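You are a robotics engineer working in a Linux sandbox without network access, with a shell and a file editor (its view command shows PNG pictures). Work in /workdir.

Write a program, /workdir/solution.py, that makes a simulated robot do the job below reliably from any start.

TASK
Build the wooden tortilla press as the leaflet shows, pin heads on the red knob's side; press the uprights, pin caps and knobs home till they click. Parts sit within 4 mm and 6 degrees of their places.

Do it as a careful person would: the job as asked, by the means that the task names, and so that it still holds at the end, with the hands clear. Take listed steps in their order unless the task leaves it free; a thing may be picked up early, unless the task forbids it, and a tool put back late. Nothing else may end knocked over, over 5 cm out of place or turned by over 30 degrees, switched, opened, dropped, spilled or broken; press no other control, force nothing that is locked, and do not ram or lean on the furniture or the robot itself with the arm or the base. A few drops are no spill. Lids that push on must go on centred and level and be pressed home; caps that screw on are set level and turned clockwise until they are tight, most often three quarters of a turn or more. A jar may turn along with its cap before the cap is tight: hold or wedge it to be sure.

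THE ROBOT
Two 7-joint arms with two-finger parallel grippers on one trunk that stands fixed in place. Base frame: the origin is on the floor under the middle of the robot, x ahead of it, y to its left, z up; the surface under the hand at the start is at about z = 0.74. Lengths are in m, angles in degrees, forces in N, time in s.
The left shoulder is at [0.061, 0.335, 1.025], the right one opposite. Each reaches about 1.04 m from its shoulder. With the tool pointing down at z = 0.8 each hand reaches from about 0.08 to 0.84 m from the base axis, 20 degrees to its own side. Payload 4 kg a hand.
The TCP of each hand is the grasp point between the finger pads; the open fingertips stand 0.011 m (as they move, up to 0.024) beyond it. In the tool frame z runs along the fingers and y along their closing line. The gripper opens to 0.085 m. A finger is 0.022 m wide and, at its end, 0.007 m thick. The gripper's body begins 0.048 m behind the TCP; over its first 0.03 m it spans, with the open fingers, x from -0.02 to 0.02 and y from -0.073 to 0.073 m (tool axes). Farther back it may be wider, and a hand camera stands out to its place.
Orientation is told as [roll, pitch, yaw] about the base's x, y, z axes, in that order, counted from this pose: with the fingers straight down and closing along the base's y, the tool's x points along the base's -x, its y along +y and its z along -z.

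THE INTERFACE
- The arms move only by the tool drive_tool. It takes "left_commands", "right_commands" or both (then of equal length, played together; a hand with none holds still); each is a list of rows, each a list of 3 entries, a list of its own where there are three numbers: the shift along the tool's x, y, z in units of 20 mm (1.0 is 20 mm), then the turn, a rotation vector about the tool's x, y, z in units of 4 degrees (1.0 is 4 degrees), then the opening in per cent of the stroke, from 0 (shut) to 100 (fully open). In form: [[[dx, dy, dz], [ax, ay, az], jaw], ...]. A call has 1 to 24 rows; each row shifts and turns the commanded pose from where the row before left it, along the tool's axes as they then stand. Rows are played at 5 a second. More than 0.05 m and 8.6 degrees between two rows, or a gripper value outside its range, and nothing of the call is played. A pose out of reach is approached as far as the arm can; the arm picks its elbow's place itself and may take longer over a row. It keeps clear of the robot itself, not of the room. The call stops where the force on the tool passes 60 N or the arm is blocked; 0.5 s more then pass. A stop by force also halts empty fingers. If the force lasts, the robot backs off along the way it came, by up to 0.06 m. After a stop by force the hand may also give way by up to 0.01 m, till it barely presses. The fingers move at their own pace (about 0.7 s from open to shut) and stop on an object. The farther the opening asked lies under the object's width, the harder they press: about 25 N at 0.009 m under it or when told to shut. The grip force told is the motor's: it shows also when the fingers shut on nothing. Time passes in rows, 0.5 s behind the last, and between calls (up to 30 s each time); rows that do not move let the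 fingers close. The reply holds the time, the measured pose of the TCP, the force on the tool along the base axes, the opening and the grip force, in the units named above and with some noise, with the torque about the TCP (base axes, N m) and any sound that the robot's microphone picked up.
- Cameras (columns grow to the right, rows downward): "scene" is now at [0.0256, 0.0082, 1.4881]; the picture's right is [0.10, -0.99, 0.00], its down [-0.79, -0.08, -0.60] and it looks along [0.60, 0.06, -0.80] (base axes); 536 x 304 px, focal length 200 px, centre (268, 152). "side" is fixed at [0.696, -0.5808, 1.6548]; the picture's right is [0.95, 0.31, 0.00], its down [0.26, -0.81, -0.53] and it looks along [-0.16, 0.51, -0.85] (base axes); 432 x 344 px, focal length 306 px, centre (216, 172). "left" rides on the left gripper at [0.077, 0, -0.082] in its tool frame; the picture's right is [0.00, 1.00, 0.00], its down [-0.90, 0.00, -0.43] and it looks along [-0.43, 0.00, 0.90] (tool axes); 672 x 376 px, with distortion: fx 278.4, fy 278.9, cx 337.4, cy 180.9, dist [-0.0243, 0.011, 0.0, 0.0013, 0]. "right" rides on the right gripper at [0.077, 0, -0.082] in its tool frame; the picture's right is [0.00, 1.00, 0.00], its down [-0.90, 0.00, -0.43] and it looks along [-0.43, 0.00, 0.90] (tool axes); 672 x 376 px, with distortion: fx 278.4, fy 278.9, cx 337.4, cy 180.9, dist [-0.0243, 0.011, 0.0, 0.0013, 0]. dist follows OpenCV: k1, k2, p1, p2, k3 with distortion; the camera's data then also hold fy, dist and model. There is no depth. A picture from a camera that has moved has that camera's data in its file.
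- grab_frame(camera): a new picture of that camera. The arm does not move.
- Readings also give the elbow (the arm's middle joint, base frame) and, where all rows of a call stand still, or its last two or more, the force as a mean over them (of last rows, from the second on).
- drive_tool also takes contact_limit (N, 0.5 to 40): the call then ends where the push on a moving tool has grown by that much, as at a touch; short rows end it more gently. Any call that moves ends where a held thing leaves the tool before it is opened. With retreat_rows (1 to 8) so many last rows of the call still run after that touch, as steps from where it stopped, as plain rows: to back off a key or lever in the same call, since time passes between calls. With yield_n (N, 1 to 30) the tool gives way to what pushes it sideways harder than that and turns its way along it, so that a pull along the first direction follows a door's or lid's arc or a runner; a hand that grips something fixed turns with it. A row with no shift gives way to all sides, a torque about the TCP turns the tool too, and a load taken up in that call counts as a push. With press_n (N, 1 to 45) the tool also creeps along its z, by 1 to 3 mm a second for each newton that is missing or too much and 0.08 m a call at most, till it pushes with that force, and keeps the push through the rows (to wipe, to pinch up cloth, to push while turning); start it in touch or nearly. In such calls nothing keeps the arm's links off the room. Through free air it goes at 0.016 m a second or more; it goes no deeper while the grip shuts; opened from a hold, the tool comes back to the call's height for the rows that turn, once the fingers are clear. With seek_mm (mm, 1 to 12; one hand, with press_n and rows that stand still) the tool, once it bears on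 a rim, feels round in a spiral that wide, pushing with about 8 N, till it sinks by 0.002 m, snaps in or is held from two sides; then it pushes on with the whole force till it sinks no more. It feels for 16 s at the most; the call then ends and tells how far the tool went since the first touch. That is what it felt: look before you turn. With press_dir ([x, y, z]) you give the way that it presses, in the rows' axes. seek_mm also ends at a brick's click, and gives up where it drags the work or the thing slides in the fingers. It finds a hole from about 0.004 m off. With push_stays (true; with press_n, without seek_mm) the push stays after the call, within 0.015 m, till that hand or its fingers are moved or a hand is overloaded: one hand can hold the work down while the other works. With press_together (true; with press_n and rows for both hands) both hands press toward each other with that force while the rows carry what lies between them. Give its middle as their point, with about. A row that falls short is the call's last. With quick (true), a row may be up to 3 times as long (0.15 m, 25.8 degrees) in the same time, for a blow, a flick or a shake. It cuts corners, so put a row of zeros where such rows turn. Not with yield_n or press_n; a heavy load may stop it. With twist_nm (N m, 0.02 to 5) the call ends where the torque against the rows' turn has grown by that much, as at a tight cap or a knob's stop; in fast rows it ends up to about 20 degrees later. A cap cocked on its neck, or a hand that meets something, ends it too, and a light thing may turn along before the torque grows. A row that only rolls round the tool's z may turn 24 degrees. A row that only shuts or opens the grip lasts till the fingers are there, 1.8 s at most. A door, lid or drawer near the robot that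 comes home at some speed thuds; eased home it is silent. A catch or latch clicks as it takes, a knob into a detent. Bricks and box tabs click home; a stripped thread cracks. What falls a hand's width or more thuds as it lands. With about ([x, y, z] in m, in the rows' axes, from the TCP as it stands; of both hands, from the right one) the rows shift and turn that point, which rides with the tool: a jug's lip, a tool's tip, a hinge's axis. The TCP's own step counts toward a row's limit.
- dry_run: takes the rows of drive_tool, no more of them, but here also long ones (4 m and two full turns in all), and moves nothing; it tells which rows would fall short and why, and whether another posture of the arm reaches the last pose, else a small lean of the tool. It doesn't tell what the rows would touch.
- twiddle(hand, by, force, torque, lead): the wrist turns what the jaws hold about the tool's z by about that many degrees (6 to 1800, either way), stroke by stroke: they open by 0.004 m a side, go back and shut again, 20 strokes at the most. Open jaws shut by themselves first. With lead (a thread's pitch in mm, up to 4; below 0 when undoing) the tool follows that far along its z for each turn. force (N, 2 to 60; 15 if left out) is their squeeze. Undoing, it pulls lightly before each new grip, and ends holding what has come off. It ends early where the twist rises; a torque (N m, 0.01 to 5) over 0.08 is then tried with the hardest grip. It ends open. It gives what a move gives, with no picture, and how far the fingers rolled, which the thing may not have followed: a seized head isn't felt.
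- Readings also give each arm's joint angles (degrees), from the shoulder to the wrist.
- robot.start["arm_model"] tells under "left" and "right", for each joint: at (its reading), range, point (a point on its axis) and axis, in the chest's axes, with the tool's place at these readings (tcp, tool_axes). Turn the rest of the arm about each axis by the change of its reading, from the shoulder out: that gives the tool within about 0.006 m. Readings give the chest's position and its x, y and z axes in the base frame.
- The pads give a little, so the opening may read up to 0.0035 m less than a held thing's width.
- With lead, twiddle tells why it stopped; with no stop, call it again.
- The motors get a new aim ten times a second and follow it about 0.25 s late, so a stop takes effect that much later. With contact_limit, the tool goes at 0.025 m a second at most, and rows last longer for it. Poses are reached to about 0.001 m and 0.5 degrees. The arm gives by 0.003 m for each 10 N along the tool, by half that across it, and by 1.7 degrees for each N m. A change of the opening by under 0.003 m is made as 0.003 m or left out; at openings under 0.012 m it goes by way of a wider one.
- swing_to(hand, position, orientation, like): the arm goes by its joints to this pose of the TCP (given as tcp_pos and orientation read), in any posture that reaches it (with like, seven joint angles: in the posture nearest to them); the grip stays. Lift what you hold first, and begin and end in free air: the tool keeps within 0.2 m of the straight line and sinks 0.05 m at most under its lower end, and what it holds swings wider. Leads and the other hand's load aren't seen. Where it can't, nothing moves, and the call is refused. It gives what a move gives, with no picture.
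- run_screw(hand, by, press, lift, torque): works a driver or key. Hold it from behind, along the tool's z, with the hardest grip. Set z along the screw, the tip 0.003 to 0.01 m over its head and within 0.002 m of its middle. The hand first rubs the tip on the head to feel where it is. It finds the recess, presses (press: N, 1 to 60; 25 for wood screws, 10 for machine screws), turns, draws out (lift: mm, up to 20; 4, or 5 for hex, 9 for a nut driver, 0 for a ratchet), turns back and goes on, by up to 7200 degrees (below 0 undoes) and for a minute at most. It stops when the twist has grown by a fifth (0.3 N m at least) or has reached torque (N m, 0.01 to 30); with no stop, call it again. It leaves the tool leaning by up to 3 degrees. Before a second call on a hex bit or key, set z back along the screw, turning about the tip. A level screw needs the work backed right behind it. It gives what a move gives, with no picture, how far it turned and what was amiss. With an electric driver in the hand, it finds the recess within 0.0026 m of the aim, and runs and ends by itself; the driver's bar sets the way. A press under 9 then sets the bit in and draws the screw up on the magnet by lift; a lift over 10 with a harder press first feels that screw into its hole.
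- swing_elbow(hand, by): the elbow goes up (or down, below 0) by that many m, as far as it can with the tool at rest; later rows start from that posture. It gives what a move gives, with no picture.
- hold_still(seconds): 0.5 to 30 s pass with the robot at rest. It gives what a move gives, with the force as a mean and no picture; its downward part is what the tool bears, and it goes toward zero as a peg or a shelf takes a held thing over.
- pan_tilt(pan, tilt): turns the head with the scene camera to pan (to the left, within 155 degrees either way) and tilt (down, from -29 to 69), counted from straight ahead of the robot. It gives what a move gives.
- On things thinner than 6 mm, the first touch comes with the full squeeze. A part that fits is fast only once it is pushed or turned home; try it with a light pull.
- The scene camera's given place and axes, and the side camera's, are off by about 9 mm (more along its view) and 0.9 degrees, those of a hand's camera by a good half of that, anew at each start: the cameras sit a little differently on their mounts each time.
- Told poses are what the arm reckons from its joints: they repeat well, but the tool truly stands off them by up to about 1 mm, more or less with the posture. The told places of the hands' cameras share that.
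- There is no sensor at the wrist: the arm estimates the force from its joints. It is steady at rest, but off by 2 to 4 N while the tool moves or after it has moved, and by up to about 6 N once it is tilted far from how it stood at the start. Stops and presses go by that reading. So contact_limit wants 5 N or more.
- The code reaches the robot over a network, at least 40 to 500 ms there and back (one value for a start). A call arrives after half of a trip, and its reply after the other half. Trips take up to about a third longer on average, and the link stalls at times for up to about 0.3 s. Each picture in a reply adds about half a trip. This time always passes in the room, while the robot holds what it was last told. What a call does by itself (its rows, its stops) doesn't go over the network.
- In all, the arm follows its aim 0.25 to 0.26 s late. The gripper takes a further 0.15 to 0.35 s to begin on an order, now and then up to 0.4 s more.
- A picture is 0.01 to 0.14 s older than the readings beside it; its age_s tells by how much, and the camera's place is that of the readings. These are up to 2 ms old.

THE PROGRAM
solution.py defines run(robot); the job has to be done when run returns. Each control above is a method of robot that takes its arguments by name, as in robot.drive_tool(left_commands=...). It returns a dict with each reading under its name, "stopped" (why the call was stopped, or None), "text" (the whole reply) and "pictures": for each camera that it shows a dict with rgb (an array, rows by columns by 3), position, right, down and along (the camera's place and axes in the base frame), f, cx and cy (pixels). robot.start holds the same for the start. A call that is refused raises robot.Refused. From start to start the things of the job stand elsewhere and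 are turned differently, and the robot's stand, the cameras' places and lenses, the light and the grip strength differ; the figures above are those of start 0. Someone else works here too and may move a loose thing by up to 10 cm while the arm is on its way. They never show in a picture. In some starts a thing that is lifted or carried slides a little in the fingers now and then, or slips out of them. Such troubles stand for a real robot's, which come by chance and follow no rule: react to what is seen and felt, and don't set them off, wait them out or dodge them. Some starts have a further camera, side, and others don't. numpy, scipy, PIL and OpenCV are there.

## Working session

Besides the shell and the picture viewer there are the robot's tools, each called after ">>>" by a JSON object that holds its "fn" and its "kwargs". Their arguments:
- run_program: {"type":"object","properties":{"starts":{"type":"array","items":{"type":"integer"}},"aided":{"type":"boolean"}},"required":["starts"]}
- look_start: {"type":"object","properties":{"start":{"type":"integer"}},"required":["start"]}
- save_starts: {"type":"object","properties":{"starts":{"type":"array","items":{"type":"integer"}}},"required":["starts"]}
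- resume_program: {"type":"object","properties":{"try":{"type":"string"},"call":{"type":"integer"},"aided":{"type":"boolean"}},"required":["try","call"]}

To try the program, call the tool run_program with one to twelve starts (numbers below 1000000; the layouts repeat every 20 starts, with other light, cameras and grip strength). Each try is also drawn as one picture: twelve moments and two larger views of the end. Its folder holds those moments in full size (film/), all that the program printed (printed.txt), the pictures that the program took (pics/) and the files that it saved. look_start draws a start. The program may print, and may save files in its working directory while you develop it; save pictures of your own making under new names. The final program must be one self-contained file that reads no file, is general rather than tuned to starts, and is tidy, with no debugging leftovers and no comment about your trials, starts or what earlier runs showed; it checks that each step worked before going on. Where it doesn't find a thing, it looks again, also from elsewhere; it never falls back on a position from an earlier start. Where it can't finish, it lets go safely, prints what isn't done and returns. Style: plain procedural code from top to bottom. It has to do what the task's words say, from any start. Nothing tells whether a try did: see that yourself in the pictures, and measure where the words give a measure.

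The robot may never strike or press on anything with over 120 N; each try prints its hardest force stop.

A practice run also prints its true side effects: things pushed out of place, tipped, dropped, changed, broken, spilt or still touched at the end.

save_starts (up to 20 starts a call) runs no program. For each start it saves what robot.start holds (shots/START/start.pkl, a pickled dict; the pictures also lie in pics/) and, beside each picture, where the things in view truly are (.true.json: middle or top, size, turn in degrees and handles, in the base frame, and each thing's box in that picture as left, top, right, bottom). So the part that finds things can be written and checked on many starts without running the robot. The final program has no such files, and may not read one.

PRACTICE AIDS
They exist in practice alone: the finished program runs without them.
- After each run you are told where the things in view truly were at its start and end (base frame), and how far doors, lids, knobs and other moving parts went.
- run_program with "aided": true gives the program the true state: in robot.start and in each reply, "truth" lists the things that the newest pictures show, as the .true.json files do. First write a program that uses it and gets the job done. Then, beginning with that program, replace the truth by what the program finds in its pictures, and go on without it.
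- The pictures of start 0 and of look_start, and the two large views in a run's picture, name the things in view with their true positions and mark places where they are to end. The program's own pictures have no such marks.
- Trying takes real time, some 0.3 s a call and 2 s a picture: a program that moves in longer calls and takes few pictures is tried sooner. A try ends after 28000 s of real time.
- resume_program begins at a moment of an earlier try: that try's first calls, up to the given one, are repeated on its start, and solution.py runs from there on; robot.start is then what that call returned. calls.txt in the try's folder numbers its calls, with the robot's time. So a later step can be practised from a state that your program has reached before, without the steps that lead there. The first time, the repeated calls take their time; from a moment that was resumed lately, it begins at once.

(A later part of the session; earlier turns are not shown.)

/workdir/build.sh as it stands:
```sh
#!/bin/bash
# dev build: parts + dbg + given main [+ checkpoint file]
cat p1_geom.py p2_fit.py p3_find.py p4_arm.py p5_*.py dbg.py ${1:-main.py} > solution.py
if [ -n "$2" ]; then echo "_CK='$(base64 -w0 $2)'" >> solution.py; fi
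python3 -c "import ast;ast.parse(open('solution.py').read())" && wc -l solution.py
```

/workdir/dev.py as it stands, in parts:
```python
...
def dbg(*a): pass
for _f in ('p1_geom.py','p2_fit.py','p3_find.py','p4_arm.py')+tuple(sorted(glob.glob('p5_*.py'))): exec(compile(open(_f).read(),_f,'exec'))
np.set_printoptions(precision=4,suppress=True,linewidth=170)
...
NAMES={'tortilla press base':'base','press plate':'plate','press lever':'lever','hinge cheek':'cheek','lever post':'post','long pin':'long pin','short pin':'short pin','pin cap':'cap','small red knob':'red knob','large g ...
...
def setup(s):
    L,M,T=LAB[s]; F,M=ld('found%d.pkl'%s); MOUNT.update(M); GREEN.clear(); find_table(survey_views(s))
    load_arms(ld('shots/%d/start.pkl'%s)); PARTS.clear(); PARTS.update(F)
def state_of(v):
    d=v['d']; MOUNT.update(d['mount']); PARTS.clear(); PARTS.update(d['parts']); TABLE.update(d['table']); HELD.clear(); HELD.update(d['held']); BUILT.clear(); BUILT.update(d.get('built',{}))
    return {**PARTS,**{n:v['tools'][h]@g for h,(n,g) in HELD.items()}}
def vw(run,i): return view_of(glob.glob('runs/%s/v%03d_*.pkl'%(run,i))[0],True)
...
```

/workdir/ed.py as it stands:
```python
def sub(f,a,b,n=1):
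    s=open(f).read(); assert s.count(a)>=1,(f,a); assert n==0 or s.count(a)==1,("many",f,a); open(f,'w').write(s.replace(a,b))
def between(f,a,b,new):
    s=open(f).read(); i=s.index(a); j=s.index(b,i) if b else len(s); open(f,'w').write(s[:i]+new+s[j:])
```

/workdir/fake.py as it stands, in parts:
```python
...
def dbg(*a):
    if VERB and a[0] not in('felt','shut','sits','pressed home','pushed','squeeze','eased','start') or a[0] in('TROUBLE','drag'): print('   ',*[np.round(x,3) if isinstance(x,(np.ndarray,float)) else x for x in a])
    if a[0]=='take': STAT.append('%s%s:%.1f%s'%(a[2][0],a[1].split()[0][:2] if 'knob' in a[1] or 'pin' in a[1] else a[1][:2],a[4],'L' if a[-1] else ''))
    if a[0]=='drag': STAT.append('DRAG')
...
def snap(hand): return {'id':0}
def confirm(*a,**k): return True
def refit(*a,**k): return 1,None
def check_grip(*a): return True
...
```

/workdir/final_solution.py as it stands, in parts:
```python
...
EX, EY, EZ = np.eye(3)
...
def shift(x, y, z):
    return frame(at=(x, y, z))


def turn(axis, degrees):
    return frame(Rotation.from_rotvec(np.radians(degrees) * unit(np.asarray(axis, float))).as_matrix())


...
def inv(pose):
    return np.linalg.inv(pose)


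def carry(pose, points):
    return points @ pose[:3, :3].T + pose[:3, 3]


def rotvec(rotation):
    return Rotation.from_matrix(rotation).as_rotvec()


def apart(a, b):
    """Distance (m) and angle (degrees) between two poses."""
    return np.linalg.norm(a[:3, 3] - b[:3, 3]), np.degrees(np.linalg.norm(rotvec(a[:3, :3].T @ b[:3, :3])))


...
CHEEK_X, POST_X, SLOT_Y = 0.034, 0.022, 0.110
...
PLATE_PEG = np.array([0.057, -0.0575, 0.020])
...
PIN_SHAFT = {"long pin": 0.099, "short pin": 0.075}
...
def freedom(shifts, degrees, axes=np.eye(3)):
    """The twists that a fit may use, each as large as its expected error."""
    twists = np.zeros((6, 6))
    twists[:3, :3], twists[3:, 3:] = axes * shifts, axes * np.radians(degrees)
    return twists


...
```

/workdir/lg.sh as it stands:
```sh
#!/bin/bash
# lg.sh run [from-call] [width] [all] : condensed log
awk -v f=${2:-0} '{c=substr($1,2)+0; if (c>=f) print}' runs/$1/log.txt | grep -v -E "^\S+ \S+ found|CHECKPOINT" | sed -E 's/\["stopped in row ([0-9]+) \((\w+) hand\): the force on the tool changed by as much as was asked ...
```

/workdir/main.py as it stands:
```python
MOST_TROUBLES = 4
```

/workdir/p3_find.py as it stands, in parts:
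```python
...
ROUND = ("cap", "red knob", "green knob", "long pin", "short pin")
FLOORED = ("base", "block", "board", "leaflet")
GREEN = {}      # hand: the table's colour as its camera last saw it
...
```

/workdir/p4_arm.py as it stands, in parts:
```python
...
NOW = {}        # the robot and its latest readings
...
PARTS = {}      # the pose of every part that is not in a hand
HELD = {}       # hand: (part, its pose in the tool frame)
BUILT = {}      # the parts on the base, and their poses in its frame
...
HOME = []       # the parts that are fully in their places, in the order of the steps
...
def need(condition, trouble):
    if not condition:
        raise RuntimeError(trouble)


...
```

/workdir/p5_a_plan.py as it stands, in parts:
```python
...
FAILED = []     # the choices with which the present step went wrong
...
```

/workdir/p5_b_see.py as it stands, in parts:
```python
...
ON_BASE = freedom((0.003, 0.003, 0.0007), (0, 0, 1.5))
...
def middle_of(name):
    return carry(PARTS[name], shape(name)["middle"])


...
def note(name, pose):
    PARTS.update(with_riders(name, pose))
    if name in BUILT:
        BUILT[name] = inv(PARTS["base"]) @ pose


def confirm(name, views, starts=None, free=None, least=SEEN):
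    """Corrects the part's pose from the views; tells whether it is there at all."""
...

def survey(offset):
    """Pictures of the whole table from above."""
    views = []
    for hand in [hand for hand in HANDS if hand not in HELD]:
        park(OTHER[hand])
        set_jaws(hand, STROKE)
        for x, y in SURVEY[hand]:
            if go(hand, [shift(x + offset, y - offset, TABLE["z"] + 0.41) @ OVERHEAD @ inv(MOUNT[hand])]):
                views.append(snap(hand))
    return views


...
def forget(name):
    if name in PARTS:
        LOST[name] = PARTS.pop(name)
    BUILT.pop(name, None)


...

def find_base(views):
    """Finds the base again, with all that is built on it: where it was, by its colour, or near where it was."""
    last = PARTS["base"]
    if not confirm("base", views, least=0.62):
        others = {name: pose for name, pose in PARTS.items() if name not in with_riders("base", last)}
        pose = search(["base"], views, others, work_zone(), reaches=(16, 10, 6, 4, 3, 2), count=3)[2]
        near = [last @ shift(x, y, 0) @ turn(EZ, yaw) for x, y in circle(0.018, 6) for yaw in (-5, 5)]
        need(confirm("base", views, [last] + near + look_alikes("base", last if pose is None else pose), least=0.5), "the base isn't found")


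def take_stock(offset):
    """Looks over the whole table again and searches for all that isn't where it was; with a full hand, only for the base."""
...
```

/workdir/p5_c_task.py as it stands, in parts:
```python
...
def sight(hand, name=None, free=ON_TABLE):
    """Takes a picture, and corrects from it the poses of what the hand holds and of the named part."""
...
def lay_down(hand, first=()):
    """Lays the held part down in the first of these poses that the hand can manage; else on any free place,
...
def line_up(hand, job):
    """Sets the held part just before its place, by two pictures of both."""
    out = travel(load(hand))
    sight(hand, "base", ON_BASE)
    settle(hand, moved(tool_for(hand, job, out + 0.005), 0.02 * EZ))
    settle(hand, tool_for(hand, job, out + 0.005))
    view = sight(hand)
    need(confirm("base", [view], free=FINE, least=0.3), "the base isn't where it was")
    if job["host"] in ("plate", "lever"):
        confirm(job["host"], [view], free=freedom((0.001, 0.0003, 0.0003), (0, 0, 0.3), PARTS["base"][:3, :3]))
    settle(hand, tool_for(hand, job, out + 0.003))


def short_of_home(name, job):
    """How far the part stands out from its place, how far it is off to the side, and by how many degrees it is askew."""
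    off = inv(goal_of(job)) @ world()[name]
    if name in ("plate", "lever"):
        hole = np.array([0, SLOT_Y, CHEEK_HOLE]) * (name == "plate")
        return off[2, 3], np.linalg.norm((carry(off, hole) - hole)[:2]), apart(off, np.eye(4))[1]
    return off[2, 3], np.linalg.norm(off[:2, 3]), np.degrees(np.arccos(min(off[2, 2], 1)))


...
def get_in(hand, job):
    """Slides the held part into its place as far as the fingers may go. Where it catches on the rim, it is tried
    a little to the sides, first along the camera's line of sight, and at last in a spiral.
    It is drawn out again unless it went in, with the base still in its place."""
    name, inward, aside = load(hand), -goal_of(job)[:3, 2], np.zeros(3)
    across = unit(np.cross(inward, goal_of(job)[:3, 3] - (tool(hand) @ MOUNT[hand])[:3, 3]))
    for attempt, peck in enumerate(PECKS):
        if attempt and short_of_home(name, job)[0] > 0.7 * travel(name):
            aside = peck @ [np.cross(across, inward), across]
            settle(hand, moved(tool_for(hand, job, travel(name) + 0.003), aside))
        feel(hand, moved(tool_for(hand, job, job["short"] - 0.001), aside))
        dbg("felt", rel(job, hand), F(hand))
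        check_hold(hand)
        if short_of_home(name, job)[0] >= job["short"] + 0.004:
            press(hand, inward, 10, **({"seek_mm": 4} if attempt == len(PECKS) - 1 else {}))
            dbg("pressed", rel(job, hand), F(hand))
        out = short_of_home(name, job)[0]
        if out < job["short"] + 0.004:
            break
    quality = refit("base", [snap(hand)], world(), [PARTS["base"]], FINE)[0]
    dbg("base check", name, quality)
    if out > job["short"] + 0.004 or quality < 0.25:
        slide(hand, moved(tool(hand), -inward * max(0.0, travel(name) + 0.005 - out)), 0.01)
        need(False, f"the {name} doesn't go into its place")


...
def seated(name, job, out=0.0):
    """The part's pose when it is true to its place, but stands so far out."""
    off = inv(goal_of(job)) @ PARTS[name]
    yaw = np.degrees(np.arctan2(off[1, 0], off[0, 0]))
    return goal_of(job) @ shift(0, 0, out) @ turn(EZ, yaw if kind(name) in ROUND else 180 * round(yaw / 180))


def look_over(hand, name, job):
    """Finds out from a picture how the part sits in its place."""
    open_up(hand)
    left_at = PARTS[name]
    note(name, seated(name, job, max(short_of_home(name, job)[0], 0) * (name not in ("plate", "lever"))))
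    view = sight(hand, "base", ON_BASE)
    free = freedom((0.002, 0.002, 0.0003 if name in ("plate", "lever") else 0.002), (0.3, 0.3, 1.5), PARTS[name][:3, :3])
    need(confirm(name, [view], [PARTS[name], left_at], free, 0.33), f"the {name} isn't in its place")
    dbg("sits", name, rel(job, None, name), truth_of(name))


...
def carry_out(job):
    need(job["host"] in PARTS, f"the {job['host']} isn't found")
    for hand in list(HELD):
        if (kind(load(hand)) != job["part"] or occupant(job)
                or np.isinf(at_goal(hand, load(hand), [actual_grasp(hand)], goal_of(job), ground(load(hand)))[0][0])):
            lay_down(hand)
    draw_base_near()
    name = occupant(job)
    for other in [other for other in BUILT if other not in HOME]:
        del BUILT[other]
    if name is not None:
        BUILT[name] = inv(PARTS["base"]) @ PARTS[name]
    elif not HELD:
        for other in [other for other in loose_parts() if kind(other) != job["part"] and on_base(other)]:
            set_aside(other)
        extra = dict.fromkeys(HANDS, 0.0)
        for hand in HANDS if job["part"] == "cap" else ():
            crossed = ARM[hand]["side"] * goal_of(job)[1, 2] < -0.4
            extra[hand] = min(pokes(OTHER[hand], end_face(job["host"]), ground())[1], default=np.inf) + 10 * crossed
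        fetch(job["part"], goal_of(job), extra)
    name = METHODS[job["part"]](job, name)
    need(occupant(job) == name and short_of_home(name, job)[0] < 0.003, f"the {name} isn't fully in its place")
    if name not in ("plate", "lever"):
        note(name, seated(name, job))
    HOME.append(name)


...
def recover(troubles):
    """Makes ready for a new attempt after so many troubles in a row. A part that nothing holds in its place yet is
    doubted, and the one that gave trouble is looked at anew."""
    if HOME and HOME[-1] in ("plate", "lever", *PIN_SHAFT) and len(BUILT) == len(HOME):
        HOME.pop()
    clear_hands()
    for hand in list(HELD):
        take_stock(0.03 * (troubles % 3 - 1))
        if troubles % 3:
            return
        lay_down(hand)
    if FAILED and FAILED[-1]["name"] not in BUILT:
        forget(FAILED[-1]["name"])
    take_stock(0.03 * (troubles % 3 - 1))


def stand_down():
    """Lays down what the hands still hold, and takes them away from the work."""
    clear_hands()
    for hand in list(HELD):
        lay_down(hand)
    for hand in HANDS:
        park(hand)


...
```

```bash
cd /workdir; cat > e.py <<'E'
from ed import *
f='p5_b_see.py'
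sub(f,'''def survey(''','''def confirm_hinged(name, views):
    """Corrects the pose of the plate or the lever, which have some play about their hinges."""
    hinge = shift(0, SLOT_Y * (name == "plate"), 0)
    starts = [PARTS[name] @ hinge @ turn(EZ, yaw) @ inv(hinge) for yaw in (0, -1.3, 1.3)]
    confirm(name, views, starts, freedom((0.001, 0.0004, 0.0003), (0, 0, 0.6), PARTS["base"][:3, :3]), 0.35)


def survey(''')
E
python3 e.py; cat > t52.py <<'E'
from dev import *
import dev
dev.dbg=lambda *a: print('   ',*a)
for i in (53,54,55,62,64,65,82,83,85):
    v=vw('025_start34',i); NOW.update(v['d']['r']); W=state_of(v); T={NAMES.get(t['name']):t for t in v['d']['r']['truth']}
    print(i); confirm('base',[v],free=ON_BASE); confirm_hinged('plate',[v]); confirm('base',[v],free=ON_BASE)
    print('     ',*['%s err %s'%(n,((middle_of(n)-T[n]['centre'])*1000).round(1)) for n in ('plate','base') if n in T], 'peg',carry(PARTS['plate'],PLATE_PEG), 'yaw',np.degrees(rotvec(BUILT['plate'][:3,:3])))
E
python3 t52.py
```

```text
53
    confirm base 0.8612836438923395 [0.7 0.4]
    confirm plate 0.7494941965143788 [0.2 0.1]
    confirm base 0.8711429507889685 [0.1 0. ]
      plate err [ 0.5 -0.7  0.2] base err [ 0.3  0.1 -0.1] peg [ 0.3868 -0.1237  0.7915] yaw [ 0.0061  0.1225 -0.3093]
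54
    confirm base 0.837480378431123 [0.3 0. ]
    confirm plate 0.8137725851191877 [0.2 0. ]
    confirm base 0.8600872507122508 [0.1 0. ]
      plate err [ 0.4 -0.7 -0.1] base err [ 0.1  0.1 -0.4] peg [ 0.3866 -0.1238  0.7913] yaw [ 0.0088  0.1223 -0.2007]
55
    confirm base 0.49702479949735734 [2.3 0.1]
    confirm plate 0.7659266409266409 [2.6 1.1]
    confirm base 0.851070205479452 [0.1 0. ]
      plate err [ 1.  -0.2  0.3] base err [0.  0.6 0. ] peg [ 0.3886 -0.1184  0.7917] yaw [ 0.0072  0.1224 -1.2987]
62
    confirm base 0.5497550006712311 [0.2 0.1]
    confirm plate 0.791452650609318 [2.4 1.2]
    confirm base 0.8821715065954697 [0.3 0. ]
      plate err [ 1.  -0.4  0.2] base err [0.2 0.6 0.3] peg [ 0.3886 -0.1186  0.7916] yaw [ 0.0072  0.1224 -1.377 ]
64
    confirm base 0.451972843987363 [0.4 0.2]
    confirm plate 0.6948604484982008 [2.3 1.5]
    confirm base 0.7567625198001705 [0.3 0. ]
      plate err [ 1.  -1.2  0.2] base err [0.3 0.9 0.1] peg [ 0.3884 -0.118   0.7916] yaw [ 0.0076  0.1224 -1.7187]
65
    confirm base 0.5982781701518719 [0.9 0.1]
    confirm plate 0.6518434377967552 [2.3 1.6]
    confirm base 0.7263754045307443 [0.3 0.1]
      plate err [ 0.9 -1.1  0.2] base err [-0.1  1.2 -0.1] peg [ 0.3883 -0.1177  0.7916] yaw [ 0.0077  0.1224 -1.803 ]
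82
    confirm base 0.5213193885760257 [0.6 0. ]
    confirm plate 0.6459318352425965 [3.  1.6]
    confirm base 0.7637022054025838 [0.1 0. ]
      plate err [0.5 0.5 0.3] base err [-0.2  1.  -0. ] peg [ 0.3879 -0.117   0.7917] yaw [ 0.0077  0.1224 -1.7963]
83
    confirm base 0.5728898760813654 [0.2 0. ]
    confirm plate 0.49701969512139427 [2.9 1.6]
    confirm base 0.7111970869367319 [0.1 0. ]
      plate err [0.5 0.4 0.5] base err [-0.2  0.9  0.2] peg [ 0.3878 -0.1171  0.7919] yaw [ 0.0077  0.1224 -1.8   ]
85
    confirm base 0.5140706147590482 [0.4 0. ]
    confirm plate 0.6520485693604261 [2.5 1.2]
    confirm base 0.6875370333794193 [0.1 0. ]
      plate err [0.8 0.3 0.4] base err [-0.2  1.2  0. ] peg [ 0.3884 -0.1179  0.7918] yaw [ 0.0072  0.1224 -1.3685]
```

```bash
cd /workdir; cat > e.py <<'E'
from ed import *
f='p5_b_see.py'
sub(f,'else pose), least=0.5), "the base isn','else pose), least=0.42), "the base isn')
sub(f,'''    find_base(views)
    if HELD:
''','''    find_base(views)
    for name in set(HINGED) & set(HOME):
        confirm_hinged(name, views)
    if HELD:
''')
sub('p3_find.py','FLOORED = (','HINGED = ("plate", "lever")\nFLOORED = (')
sub('p3_find.py','name in ("plate", "lever")','name in HINGED')
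f='p5_c_task.py'
sub(f,'''    if job["host"] in ("plate", "lever"):
        confirm(job["host"], [view], free=freedom((0.001, 0.0003, 0.0003), (0, 0, 0.3), PARTS["base"][:3, :3]))
''','''    if job["host"] in HINGED:
        confirm_hinged(job["host"], [view])
''')
between(f,'''    left_at = PARTS[name]
''','''    dbg("sits"''','''    out = short_of_home(name, job)[0]
    left_at, out = PARTS[name] @ shift(0, 0, max(-out, 0)), max(out, 0) * (name not in HINGED)
    note(name, seated(name, job, out))
    view = sight(hand, "base", ON_BASE)
    if job["host"] in HINGED:
        confirm_hinged(job["host"], [view])
    free = freedom((0.002, 0.002, 0.0003 if name in HINGED else 0.002), (0.3, 0.3, 1.5), PARTS[name][:3, :3])
    need(confirm(name, [view], [seated(name, job, out), left_at], free, 0.33), f"the {name} isn't in its place")
''')
sub(f,'in ("plate", "lever", *PIN_SHAFT)','in (*HINGED, *PIN_SHAFT)')
sub(f,'("plate", "lever")','HINGED',0)
between(f,'''    for hand in list(HELD):
        take_stock(''','''def stand_down''','''    offset, was = 0.03 * (troubles % 3 - 1), PARTS["base"]
    for hand in list(HELD):
        take_stock(offset)
        if troubles % 3 == 2 or troubles == 1 and apart(was, PARTS["base"])[0] > 0.01:
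            return
        lay_down(hand)
    if FAILED and FAILED[-1]["name"] not in BUILT:
        forget(FAILED[-1]["name"])
    take_stock(offset)


''')
sub(f,'''    doubted, and the one that gave trouble is looked at anew."""''','''    doubted. The one that gave trouble is mostly laid down, and looked at anew."""''')
sub('fake.py','def confirm(*a,**k): return True','def confirm(*a,**k): return True\ndef confirm_hinged(*a): pass')
sub('dev.py',"PARTS.clear(); PARTS.update(F)","PARTS.clear(); PARTS.update(F)\n    if PARTS['lever'][2,2]<0.99: PARTS['lever']=L['lever']")
E
python3 e.py; grep -n '"plate", "lever"' p*.py; ./par.sh fake.py $(seq 0 19) | cut -c1-230 | grep -v "^    drag"
```

```text
p3_find.py:27:HINGED = ("plate", "lever")
p5_b_see.py:106:    for name in ("board", "plate", "lever"):
START 0     drag post 2 [0.022 0.012 0.   ]
The press is built.
  t=618 cpu=23 calls=345 swings=5/1 | lba:0.2 rch:1.0 lch:1.5 lpl:0.4 rlo:1.6 lca:3.1 rre:0.3 rpo:0.3 DRAG rpo:1.9L rpo:0.6 rle:1.0 rsh:1.1 lca:2.8 rgr:0.2 | refused
START 2     drag cheek 2 [0.039 0.022 0.   ]
The press is built.
  t=743 cpu=30 calls=412 swings=6/1 | lba:0.2 DRAG rch:2.5L rch:1.1 DRAG rch:3.4L rch:1.2 lpl:0.7 rlo:2.0 lca:3.9 rre:0.3 rpo:2.6L lpo:0.8 DRAG rpo:2.9L rpo:0.9 lle:0.4 lsh:1.4 lca:3.0 rgr:0.3 | refused
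START 4 The press is built.
  t=633 cpu=25 calls=351 swings=5/2 | lba:0.2 lch:0.5 rch:2.9L rch:0.8 lpl:0.5 rlo:1.6 lca:4.1 rre:0.3 rpo:0.3 rpo:3.0L lpo:0.9 lle:0.8 lsh:1.3 lca:2.9 rgr:0.3
START 6 The press is built.
  t=660 cpu=28 calls=372 swings=1/0 | lba:0.1 rch:3.0 rch:3.1L rch:0.8 lpl:0.5 llo:2.7L llo:1.3 rca:3.4 lre:0.1 rpo:0.5 rpo:5.8L lpo:2.1 lle:0.9 lsh:2.6L lsh:1.2 rca:2.9 lgr:0.2
START 8     drag cheek 2 [0.032 0.032 0.   ]
The press is built.
  t=663 cpu=32 calls=366 swings=4/3 | rch:2.5L lch:0.9 DRAG rch:2.6L lch:1.2 lpl:0.4 rlo:1.8 rca:3.7 lre:0.2 lpo:0.4 rpo:2.5L lpo:1.1 lle:0.5 lsh:1.2 rca:2.8 lgr:0.3 | refused
START 10 The press is built.
  t=626 cpu=34 calls=347 swings=2/1 | rch:2.3L rch:0.9 rch:4.4L rch:0.7 lpl:0.6 rlo:1.1 lca:3.0 rre:0.2 rpo:0.2 rpo:3.8L rpo:0.9 lle:2.6 lsh:0.7 lca:2.8 rgr:0.4 | refused
START 12 The press is built.
  t=623 cpu=29 calls=345 swings=4/1 | lba:0.1 lch:0.2 rch:3.4L rch:1.5 lpl:0.6 rlo:1.6 lca:3.1 rre:0.2 rpo:0.2 rpo:4.0L rpo:0.9 lle:0.7 lsh:1.3 lca:2.8 lgr:0.2 | refused
START 14     drag cheek 1 [ 0.018 -0.018  0.   ]
The press is built.
  t=626 cpu=26 calls=349 swings=5/3 | DRAG rch:1.1 DRAG rch:2.1 lpl:0.5 rlo:1.5 lca:3.0 rre:0.2 rpo:0.3 rpo:2.8L lpo:1.1 lle:0.6 lsh:1.3 lca:2.8 lgr:0.3 | refused
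START 16     drag cheek 2 [-0.    -0.045  0.   ]
The press is built.
  t=664 cpu=25 calls=372 swings=7/1 | lba:0.2 rch:3.0L rch:0.7 DRAG rch:2.2L rch:0.9 lpl:0.5 rlo:1.6 lca:3.4 rre:0.2 rpo:0.3 rpo:2.9L lpo:1.0 lle:0.8 lsh:1.3 lca:2.8 rgr:0.3 | refused
START 18     drag cheek 1 [0.    0.025 0.   ]
The press is built.
  t=647 cpu=24 calls=372 swings=2/0 | DRAG lch:1.9L lch:0.6 DRAG rch:2.4L rch:1.0 lpl:0.7 rlo:1.7 lca:2.9 rre:0.2 rpo:0.2 DRAG rpo:1.9L rpo:0.7 rle:0.4 rsh:1.2 lca:2.9 rgr:0.2
START 1     drag cheek 2 [-0.013 -0.022  0.   ]
The press is built.
  t=699 cpu=27 calls=386 swings=3/0 | lba:0.1 lch:3.7L lch:0.8 DRAG rch:4.4L lch:1.0 lpl:0.6 llo:1.8 rca:3.1 lre:0.3 DRAG rpo:0.9 DRAG lpo:2.6 lle:0.5 lsh:1.2 rca:2.6 lgr:0.2 | refused
START 3     drag cheek 1 [ 0.022 -0.013  0.   ]
The press is built.
  t=616 cpu=32 calls=351 swings=1/0 | lch:0.5 DRAG lch:2.6L lch:0.9 lpl:0.6 rlo:1.7 rca:5.2L rca:3.6 lre:0.2 rpo:0.3 DRAG rpo:1.2 lle:0.5 lsh:1.2 rca:2.8 lgr:0.3
START 5 The press is built.
  t=590 cpu=30 calls=334 swings=4/1 | rch:2.1L rch:0.5 rch:2.4L rch:0.7 lpl:0.5 rlo:1.5 lca:3.2 lre:0.2 rpo:0.4 rpo:2.4 lle:0.7 lsh:1.3 lca:2.7 lgr:0.2 | refused
START 7     drag post 2 [0.032 0.032 0.   ]
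The press is built.
  t=618 cpu=39 calls=354 swings=0/0 | rch:2.2L rch:0.7 rch:2.7L rch:0.7 lpl:0.5 rlo:1.5 lca:2.9 rre:0.2 rpo:0.2 DRAG rpo:2.5L rpo:1.1 rle:0.8 rsh:1.3 lca:2.7 lgr:0.2
START 9     drag cheek 1 [0.024 0.006 0.   ]
The press is built.
  t=627 cpu=32 calls=356 swings=2/1 | DRAG lch:2.0 DRAG rch:2.3L rch:1.0 lpl:0.7 rlo:1.5 lca:2.8 rre:0.2 rpo:0.2 rpo:2.6L rpo:0.7 rle:0.6 rsh:1.2 lca:2.9 rgr:0.3
START 11     drag cheek 2 [-0.022  0.012  0.   ]
The press is built.
  t=615 cpu=35 calls=349 swings=2/1 | lch:0.2 DRAG rch:1.9 lpl:0.5 rlo:1.6 lca:2.9 lre:0.2 rpo:2.5L rpo:0.9 rpo:3.4L lpo:0.9 rle:0.5 rsh:1.3 lca:2.7 rgr:0.2
START 13 The press is built.
  t=592 cpu=32 calls=343 swings=0/0 | rch:1.3 rch:4.7L rch:1.0 lpl:0.5 rlo:1.6 lca:3.0 rre:0.3 rpo:2.2L rpo:0.9 rpo:3.8L rpo:0.6 rle:0.7 rsh:1.2 lca:2.7 rgr:0.2
START 15 The press is built.
  t=612 cpu=37 calls=350 swings=1/0 | lch:0.4 rch:2.5L rch:0.7 lpl:0.5 rlo:1.6 lca:3.0 lre:0.3 rpo:3.1L lpo:0.7 rpo:3.9L rpo:0.8 lle:0.7 lsh:1.3 lca:2.8 rgr:0.2 | refused
START 17     drag post 2 [0.   0.07 0.  ]
The press is built.
  t=612 cpu=20 calls=344 swings=0/0 | lba:0.1 lch:2.7L lch:0.8 lch:1.2 lpl:0.5 llo:1.4 rca:3.1 lre:0.3 lpo:0.6 DRAG rpo:2.7 lle:0.8 lsh:1.2 rca:2.7 lgr:0.2
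START 19     drag cheek 1 [-0.012  0.043  0.   ]
The press is built.
  t=632 cpu=21 calls=356 swings=4/1 | lba:0.2 rch:3.2L rch:0.7 DRAG rch:0.7 rpl:0.8 rlo:1.5 rca:3.4 lre:0.2 rpo:1.8 rpo:3.3L lpo:1.0 rle:0.5 rsh:1.3 rca:2.8 rgr:0.2 | refused
```

```bash
cd /workdir; ./build.sh main.py; cp p[1-5]*.py bak/
```

```text
2436 solution.py
```

>>> {"fn": "run_program", "kwargs": {"starts": [36,37,38,39,34,35], "aided": true}}

```text
start 36: the program ran to its end; ended at 1508 s after 905 calls; force stops 0; side effects: none; picture: runs/026_start36/film.png
truly, at the start (base frame, m): tortilla press base middle [0.624, 0.0, 0.756], turned -100.0 degrees; long pin middle [0.562, -0.348, 0.802], turned -94.0 degrees; short pin middle [0.558, -0.404, 0.79], turned -94.0 degrees; press plate middle [0.583, 0.324, 0.769], turned -2.0 degrees; press lever middle [0.59, 0.179, 0.765], turned -83.0 degrees; hinge cheek middle [0.729, -0.179, 0.749], turned -121.0 degrees; hinge cheek middle [0.705, -0.391, 0.749], turned -148.0 degrees; lever post middle [0.669, -0.163, 0.749], turned -170.0 degrees; lever post middle [0.633, -0.41, 0.798], turned -94.0 degrees; pin cap middle [0.566, -0.292, 0.776], turned -94.0 degrees; pin cap middle [0.571, -0.235, 0.776], turned -94.0 degrees; small red knob middle [0.504, -0.26, 0.782], turned -94.0 degrees; large green knob middle [0.496, -0.365, 0.786], turned -94.0 degrees; socket block middle [0.569, -0.32, 0.754], turned -94.0 degrees; parts board middle [0.579, 0.284, 0.743], turned -83.0 degrees
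truly, at the end (base frame, m): tortilla press base middle [0.549, -0.008, 0.756], turned -100.0 degrees; long pin middle [0.657, -0.028, 0.792], turned 170.0 degrees; short pin middle [0.44, 0.009, 0.832], turned -10.0 degrees; press plate middle [0.569, -0.011, 0.795], turned -100.0 degrees; press lever middle [0.558, -0.01, 0.838], turned -100.0 degrees; hinge cheek middle [0.651, -0.061, 0.782], turned -100.0 degrees; hinge cheek middle [0.663, 0.006, 0.782], turned -100.0 degrees; lever post middle [0.437, -0.011, 0.802], turned -100.0 degrees; lever post middle [0.444, 0.032, 0.802], turned -100.0 degrees; pin cap middle [0.447, 0.05, 0.832], turned -10.0 degrees; pin cap middle [0.666, 0.025, 0.792], turned 170.0 degrees; small red knob middle [0.483, -0.055, 0.807], turned -89.0 degrees; large green knob middle [0.666, -0.029, 0.863], turned -90.0 degrees
Trouble: the fingers missed the base
Trouble: the cap 2 isn't where it was
The press is built.

start 37: the program ran to its end; ended at 1359 s after 908 calls; force stops 1, the hardest at 60 N; side effects: none; picture: runs/026_start37/film.png
truly, at the start (base frame, m): tortilla press base middle [0.678, 0.16, 0.756], turned 89.0 degrees; long pin middle [0.622, -0.192, 0.802], turned -93.0 degrees; short pin middle [0.619, -0.249, 0.79], turned -93.0 degrees; press plate middle [0.565, 0.462, 0.769], turned -99.0 degrees; press lever middle [0.619, 0.314, 0.765], turned -91.0 degrees; hinge cheek middle [0.711, 0.0, 0.749], turned -70.0 degrees; hinge cheek middle [0.757, 0.011, 0.749], turned -161.0 degrees; lever post middle [0.761, -0.091, 0.749], turned 90.0 degrees; lever post middle [0.694, -0.253, 0.798], turned -93.0 degrees; pin cap middle [0.625, -0.137, 0.776], turned -93.0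 degrees; pin cap middle [0.628, -0.08, 0.776], turned -93.0 degrees; small red knob middle [0.561, -0.106, 0.782], turned -93.0 degrees; large green knob middle [0.556, -0.211, 0.786], turned -93.0 degrees; parts board middle [0.621, 0.419, 0.743], turned -91.0 degrees; socket block middle [0.628, -0.165, 0.754], turned -93.0 degrees
truly, at the end (base frame, m): tortilla press base middle [0.584, 0.159, 0.756], turned 89.0 degrees; long pin middle [0.474, 0.162, 0.791], turned -1.0 degrees; short pin middle [0.694, 0.16, 0.832], turned -1.0 degrees; press plate middle [0.563, 0.16, 0.795], turned 89.0 degrees; press lever middle [0.576, 0.16, 0.838], turned 89.0 degrees; hinge cheek middle [0.473, 0.127, 0.782], turned -90.0 degrees; hinge cheek middle [0.475, 0.195, 0.782], turned -91.0 degrees; lever post middle [0.693, 0.135, 0.802], turned -91.0 degrees; lever post middle [0.694, 0.179, 0.802], turned -91.0 degrees; pin cap middle [0.694, 0.118, 0.832], turned 179.0 degrees; pin cap middle [0.473, 0.109, 0.791], turned 0.0 degrees; small red knob middle [0.642, 0.217, 0.807], turned -63.0 degrees; large green knob middle [0.467, 0.162, 0.863], turned -124.0 degrees
Trouble: the post 1 doesn't go into its place
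Trouble: the post 1 doesn't go into its place
The press is built.

start 38: the program ran to its end; ended at 1422 s after 924 calls; force stops 0; side effects: none; picture: runs/026_start38/film.png
truly, at the start (base frame, m): tortilla press base middle [0.507, 0.051, 0.756], turned -80.0 degrees; long pin middle [0.471, -0.283, 0.802], turned -94.0 degrees; short pin middle [0.467, -0.34, 0.79], turned -94.0 degrees; press plate middle [0.431, 0.37, 0.769], turned -21.0 degrees; press lever middle [0.474, 0.215, 0.765], turned -90.0 degrees; hinge cheek middle [0.603, -0.266, 0.749], turned -79.0 degrees; hinge cheek middle [0.57, -0.123, 0.749], turned 153.0 degrees; lever post middle [0.61, -0.19, 0.749], turned 72.0 degrees; lever post middle [0.542, -0.346, 0.798], turned -94.0 degrees; pin cap middle [0.475, -0.227, 0.776], turned -94.0 degrees; pin cap middle [0.479, -0.171, 0.776], turned -94.0 degrees; small red knob middle [0.412, -0.196, 0.782], turned -94.0 degrees; large green knob middle [0.405, -0.301, 0.786], turned -94.0 degrees; socket block middle [0.478, -0.256, 0.754], turned -94.0 degrees; parts board middle [0.475, 0.32, 0.743], turned -90.0 degrees; leaflet middle [0.841, 0.007, 0.873], turned -105.0 degrees
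truly, at the end (base frame, m): tortilla press base middle [0.507, 0.052, 0.756], turned -80.0 degrees; long pin middle [0.616, 0.071, 0.792], turned 10.0 degrees; short pin middle [0.399, 0.031, 0.831], turned -168.0 degrees; press plate middle [0.528, 0.056, 0.795], turned -80.0 degrees; press lever middle [0.516, 0.054, 0.838], turned -79.0 degrees; hinge cheek middle [0.61, 0.105, 0.782], turned 100.0 degrees; hinge cheek middle [0.622, 0.038, 0.782], turned 100.0 degrees; lever post middle [0.395, 0.054, 0.802], turned 100.0 degrees; lever post middle [0.403, 0.011, 0.802], turned -80.0 degrees; pin cap middle [0.392, 0.072, 0.831], turned 11.0 degrees; pin cap middle [0.607, 0.123, 0.792], turned -170.0 degrees; small red knob middle [0.461, -0.014, 0.807], turned -99.0 degrees; large green knob middle [0.623, 0.074, 0.863], turned -113.0 degrees; mill spindle middle [0.595, 0.598, 0.838], turned -90.0 degrees; parts board middle [0.475, 0.32, 0.743], turned -90.0 degrees
Trouble: the fingers missed the cheek 2
Trouble: the cap 1 has slipped out of the fingers
The press is built.

start 39: the program ran to its end; ended at 1434 s after 927 calls; force stops 0; side effects: none; picture: runs/026_start39/film.png
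truly, at the start (base frame, m): tortilla press base middle [0.589, -0.02, 0.756], turned 105.0 degrees; long pin middle [0.57, -0.338, 0.802], turned -90.0 degrees; short pin middle [0.57, -0.395, 0.79], turned -90.0 degrees; press plate middle [0.574, 0.303, 0.769], turned 95.0 degrees; press lever middle [0.574, 0.173, 0.765], turned -84.0 degrees; hinge cheek middle [0.735, -0.32, 0.749], turned 158.0 degrees; hinge cheek middle [0.699, -0.198, 0.749], turned -73.0 degrees; lever post middle [0.72, -0.255, 0.749], turned 52.0 degrees; lever post middle [0.711, -0.408, 0.749], turned 101.0 degrees; pin cap middle [0.57, -0.282, 0.776], turned -90.0 degrees; pin cap middle [0.57, -0.225, 0.776], turned -90.0 degrees; small red knob middle [0.505, -0.255, 0.782], turned -90.0 degrees; large green knob middle [0.505, -0.36, 0.786], turned -90.0 degrees; socket block middle [0.575, -0.31, 0.754], turned -90.0 degrees; parts board middle [0.583, 0.295, 0.743], turned -81.0 degrees
truly, at the end (base frame, m): tortilla press base middle [0.557, -0.016, 0.756], turned 106.0 degrees; long pin middle [0.451, -0.045, 0.791], turned -164.0 degrees; short pin middle [0.662, 0.017, 0.831], turned 16.0 degrees; press plate middle [0.537, -0.022, 0.795], turned 106.0 degrees; press lever middle [0.548, -0.018, 0.838], turned 107.0 degrees; hinge cheek middle [0.461, -0.079, 0.782], turned 106.0 degrees; hinge cheek middle [0.442, -0.014, 0.782], turned 106.0 degrees; lever post middle [0.657, 0.036, 0.802], turned 106.0 degrees; lever post middle [0.669, -0.006, 0.802], turned -74.0 degrees; pin cap middle [0.465, -0.097, 0.792], turned 16.0 degrees; pin cap middle [0.674, -0.023, 0.831], turned -164.0 degrees; small red knob middle [0.597, 0.054, 0.807], turned 7.0 degrees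; large green knob middle [0.444, -0.049, 0.863], turned -120.0 degrees
Trouble: the red knob isn't where it was
Trouble: the post 1 doesn't go into its place
The press is built.

start 34: the program ran to its end; ended at 783 s after 530 calls; force stops 0; side effects: press block tipped; press block on the floor; press long pin cap on the floor; press short pin on the floor; press palm knob on the floor; picture: runs/026_start34/film.png
truly, at the start (base frame, m): tortilla press base middle [0.457, -0.085, 0.756], turned -106.0 degrees; long pin middle [0.47, -0.388, 0.802], turned -90.0 degrees; short pin middle [0.47, -0.445, 0.79], turned -90.0 degrees; press plate middle [0.488, 0.231, 0.769], turned -92.0 degrees; press lever middle [0.482, 0.091, 0.765], turned -92.0 degrees; hinge cheek middle [0.61, -0.362, 0.749], turned -55.0 degrees; hinge cheek middle [0.607, -0.423, 0.749], turned -129.0 degrees; lever post middle [0.618, -0.278, 0.749], turned -53.0 degrees; lever post middle [0.545, -0.445, 0.798], turned -90.0 degrees; pin cap middle [0.47, -0.332, 0.776], turned -90.0 degrees; pin cap middle [0.47, -0.275, 0.776], turned -90.0 degrees; small red knob middle [0.405, -0.305, 0.782], turned -90.0 degrees; large green knob middle [0.405, -0.41, 0.786], turned -90.0 degrees; socket block middle [0.475, -0.36, 0.754], turned -90.0 degrees; parts board middle [0.487, 0.196, 0.743], turned -92.0 degrees
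truly, at the end (base frame, m): tortilla press base middle [0.437, -0.424, 0.756], turned 91.0 degrees; long pin middle [0.327, -0.424, 0.792], turned 2.0 degrees; short pin middle [0.32, -0.65, 0.008], turned -117.0 degrees; press plate middle [0.416, -0.424, 0.795], turned 91.0 degrees; press lever middle [0.482, 0.091, 0.765], turned -92.0 degrees; hinge cheek middle [0.327, -0.391, 0.782], turned 91.0 degrees; hinge cheek middle [0.327, -0.459, 0.782], turned 91.0 degrees; lever post middle [0.703, -0.368, 0.749], turned 43.0 degrees; lever post middle [0.547, -0.445, 0.802], turned -89.0 degrees; pin cap middle [0.307, -0.915, 0.009], turned 176.0 degrees; pin cap middle [0.327, -0.477, 0.791], turned 176.0 degrees; small red knob middle [0.493, -0.364, 0.807], turned 107.0 degrees; large green knob middle [0.233, -1.984, 0.017], turned 73.0 degrees; mill spindle middle [0.595, 0.498, 0.838], turned -90.0 degrees; crank washer middle [0.595, 0.548, 0.778], turned -90.0 degrees; wing nut middle [0.575, 0.65, 0.749], turned 10.0 degrees
Trouble: the base isn't where it was
Trouble: the post 1 doesn't go into its place
Trouble: the base isn't found
Trouble: the base isn't found
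Trouble: the base isn't found
Not done: post, post, lever, short pin, cap, green knob

start 35: the program ran to its end; ended at 1078 s after 775 calls; force stops 0; side effects: none; picture: runs/026_start35/film.png
truly, at the start (base frame, m): tortilla press base middle [0.559, -0.009, 0.756], turned -93.0 degrees; long pin middle [0.57, -0.338, 0.802], turned -90.0 degrees; short pin middle [0.57, -0.395, 0.79], turned -90.0 degrees; press plate middle [0.506, 0.296, 0.769], turned -84.0 degrees; press lever middle [0.574, 0.165, 0.765], turned -90.0 degrees; hinge cheek middle [0.719, -0.242, 0.749], turned -152.0 degrees; hinge cheek middle [0.645, -0.282, 0.778], turned -90.0 degrees; lever post middle [0.654, -0.152, 0.749], turned -10.0 degrees; lever post middle [0.718, -0.408, 0.749], turned -100.0 degrees; pin cap middle [0.57, -0.282, 0.776], turned -90.0 degrees; pin cap middle [0.57, -0.225, 0.776], turned -90.0 degrees; small red knob middle [0.505, -0.255, 0.782], turned -90.0 degrees; large green knob middle [0.505, -0.36, 0.786], turned -90.0 degrees; socket block middle [0.575, -0.31, 0.754], turned -90.0 degrees; parts board middle [0.575, 0.27, 0.743], turned -90.0 degrees; leaflet middle [0.894, 0.021, 0.873], turned -97.0 degrees
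truly, at the end (base frame, m): tortilla press base middle [0.566, 0.018, 0.756], turned -101.0 degrees; long pin middle [0.674, -0.005, 0.792], turned 169.0 degrees; short pin middle [0.457, 0.036, 0.831], turned 169.0 degrees; press plate middle [0.586, 0.014, 0.795], turned -101.0 degrees; press lever middle [0.573, 0.015, 0.838], turned -101.0 degrees; hinge cheek middle [0.667, -0.036, 0.782], turned -101.0 degrees; hinge cheek middle [0.68, 0.031, 0.782], turned -101.0 degrees; lever post middle [0.453, 0.017, 0.802], turned -101.0 degrees; lever post middle [0.462, 0.06, 0.802], turned 79.0 degrees; pin cap middle [0.465, 0.077, 0.831], turned -11.0 degrees; pin cap middle [0.683, 0.048, 0.791], turned 169.0 degrees; small red knob middle [0.499, -0.028, 0.807], turned -100.0 degrees; large green knob middle [0.681, -0.006, 0.863], turned -87.0 degrees
Trouble: the short pin doesn't go into its place
The press is built.
```

```bash
cd /workdir; ./lg.sh 026_start34 385 190 1 | sed -n 1,70p
```

```text
[385 564s/78] confirm red knob 0.6553 [1. 0.1]
[385 564s/78] sight 61 red knob err [-0.2 0.4 -0.2] tilt 0/0 
[393 574s/78] shut 0.0273 30.8 [-1.5 -0.4 -0.3]
[396 576s/78] grip red knob 0.6459 [-0.1 0.1 0.5] [-0. 0. -0.]
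[396 576s/78] sight 62 red knob err [0.1 0.6 0.6] tilt 0/0
[396 576s/78] bring red knob 0.171 0.036 15
[400 580s/78] grip red knob 0.5975 [-0.1 -0. 0.2] [-0. 0. -0.]
[400 580s/79] confirm base 0.7268 [0.6 0.1]
[400 580s/79] sight 63 base err [-0.3 0.3 -0.6] tilt 0/0 red knob err [0.8 0.3 0.5] tilt 0/0
[408 588s/79] grip red knob 0.6136 [-0.2 0. 0.3] [-0. -0.2 -0. ]
[408 588s/79] sight 64 red knob err [-0.1 0.5 -0.5] tilt 0/0
[408 588s/79] confirm base 0.6499 [0.2 0.1]
[408 588s/79] confirm plate 0.6411 [0.4 0.3]
[412 594s/79] {'contact_limit': 7} [touch 4]
[412 594s/79] felt [0.3 0.2 2.7] [0.1 -0. ] [-1.5 0.8 1.8]
[414 595s/79] base check red knob 0.7699
[415 597s/79] {'press_n': 36} ['heard: snap']
[415 597s/79] pressed home [2.2 -0.4 -8.9] [-0.4 -0.2] [-7.2 7.7 32.5]
[420 604s/80] confirm base 0.657 [0.2 0.1]
[420 604s/80] sight 66 base err [-0.4 0.5 -0.8] tilt 0/0 
[420 604s/80] confirm plate 0.657 [0.2 0.2]
[420 604s/80] confirm red knob 0.738 [2.2 0.5]
[420 604s/80] sits red knob [2.2 -1. 0.5] [-0.5 -0.2] red knob err [-0.7 -0.8 -1.5] tilt 0/0
[420 604s/80] STEP 6 post
[420 604s/85] take post 1 right cost 0.4111 lean 0 0 open 0.032 False
[428 623s/86] confirm post 1 0.9057 [0.9 0.4]
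[428 623s/86] sight 67 post 1 err [-0.3 0.3 -0. ] tilt 0/0 
[435 633s/86] shut 0.018 30.9 [0.3 -0.4 -0.7]
[438 635s/86] grip post 1 0.6721 [-0.6 -0.2 -0.1] [-0.2 -0. -0.1]
[438 635s/86] sight 68 post 1 err [-0.9 -0.1 0.1] tilt 0/0
[438 635s/86] bring post 1 0.2163 0.026 0
[443 643s/86] grip post 1 0.5403 [0.2 0. 0.1] [0.1 0.2 -0. ]
[443 643s/87] grip again post 1 0.6712 [2.2 0.3 5.1] [0.4 -1.1 0.4] 18.0852
[443 643s/87] confirm base 0.6922 [0.8 0.1]
[443 643s/87] sight 69 base err [0.3 0.5 -0.3] tilt 0/0 post 1 err [0.5 -0.6 6.1] tilt 0/0
[449 650s/87] grip post 1 0.5648 [0.1 0. 0.1] [0.1 0.6 0. ]
[449 650s/87] sight 70 post 1 err [0. -0. 6.1] tilt 0/0
[449 650s/87] confirm base 0.6726 [0.3 0.1]
[453 655s/87] {'contact_limit': 7} [touch 5]
[453 655s/87] felt [0.1 0.3 7.8] [-0. -0.1] [-1.7 0.8 -0.5]
[454 658s/87] pressed [-0. 0.4 7.6] [-0.1 -0.1] [-3.2 -1.1 9.7]
[455 659s/87] {'contact_limit': 7} ['heard: snap', "stopped in row 2 (right hand): the force on the tool changed by as much as was asked; the commanded pose now lies on the row's line, as fa
[455 659s/87] felt [0.1 0.1 6.3] [0.2 -0. ] [-3.1 2.4 -2.9]
[456 661s/87] pressed [0. 0.1 6.3] [0.2 -0. ] [-5.5 -0.3 10. ]
[457 662s/87] {'contact_limit': 7} [touch 2]
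[457 662s/87] felt [0. 0.1 6.3] [0.2 -0. ] [-2.1 1.9 -0.8]
[458 664s/87] pressed [0.1 0.2 6.3] [0.1 -0. ] [-5.4 -0.2 10.1]
[459 665s/87] {'contact_limit': 7} [touch 2]
[459 665s/87] felt [0. 0.2 6.3] [0.2 -0. ] [-2.4 1.5 -0.7]
[460 667s/87] pressed [0.1 0.2 6.3] [0.1 -0. ] [-5.8 -0.4 10. ]
[461 668s/87] {'contact_limit': 7} [touch 2]
[461 668s/87] felt [0.1 0.2 6.3] [0.1 -0. ] [-2.2 2.3 -0.8]
[462 671s/87] pressed [0.1 0.2 6.3] [0.1 -0. ] [-5.8 0.5 10.2]
[463 672s/87] {'contact_limit': 7} [touch 2]
[463 672s/87] felt [0. 0.2 6.3] [0.2 -0. ] [-2.4 3.2 0.2]
[464 674s/87] pressed [-0. 0.3 6.3] [0.2 -0. ] [-5.1 3.2 8.4]
[465 675s/87] {'contact_limit': 7} [touch 2]
[465 675s/87] felt [-0. 0.2 6.3] [0.1 -0. ] [-4.2 2.6 0.9]
[466 677s/87] pressed [-0. 0.3 6.3] [0.2 -0. ] [-5.4 2.3 10.2]
[467 678s/87] {'contact_limit': 7} [touch 2]
[467 678s/87] felt [-0. 0.2 6.3] [0.1 -0. ] [-3.3 2. 1.4]
[468 695s/88] {'press_n': 10, 'seek_mm': 4} ['the right tool went since the first touch: [0.0008, 0.0002, -0.0006]']
[468 695s/88] pressed [-0.6 1.3 5.7] [0.3 -0.3] [1.7 5.9 4.8]
[470 696s/88] base check post 1 0.7104
[471 697s/88] TROUBLE the post 1 doesn't go into its place
[486 719s/89] swing_to {'hand': 'left'} []
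[490 722s/90] confirm base 0.0 [0.9 0.1]
[490 722s/96] confirm base 0.1892 [311.1 85.3]
[490 722s/96] TROUBLE the base isn't found
[504 741s/98] confirm base 0.0 [0.1 0.1]
```

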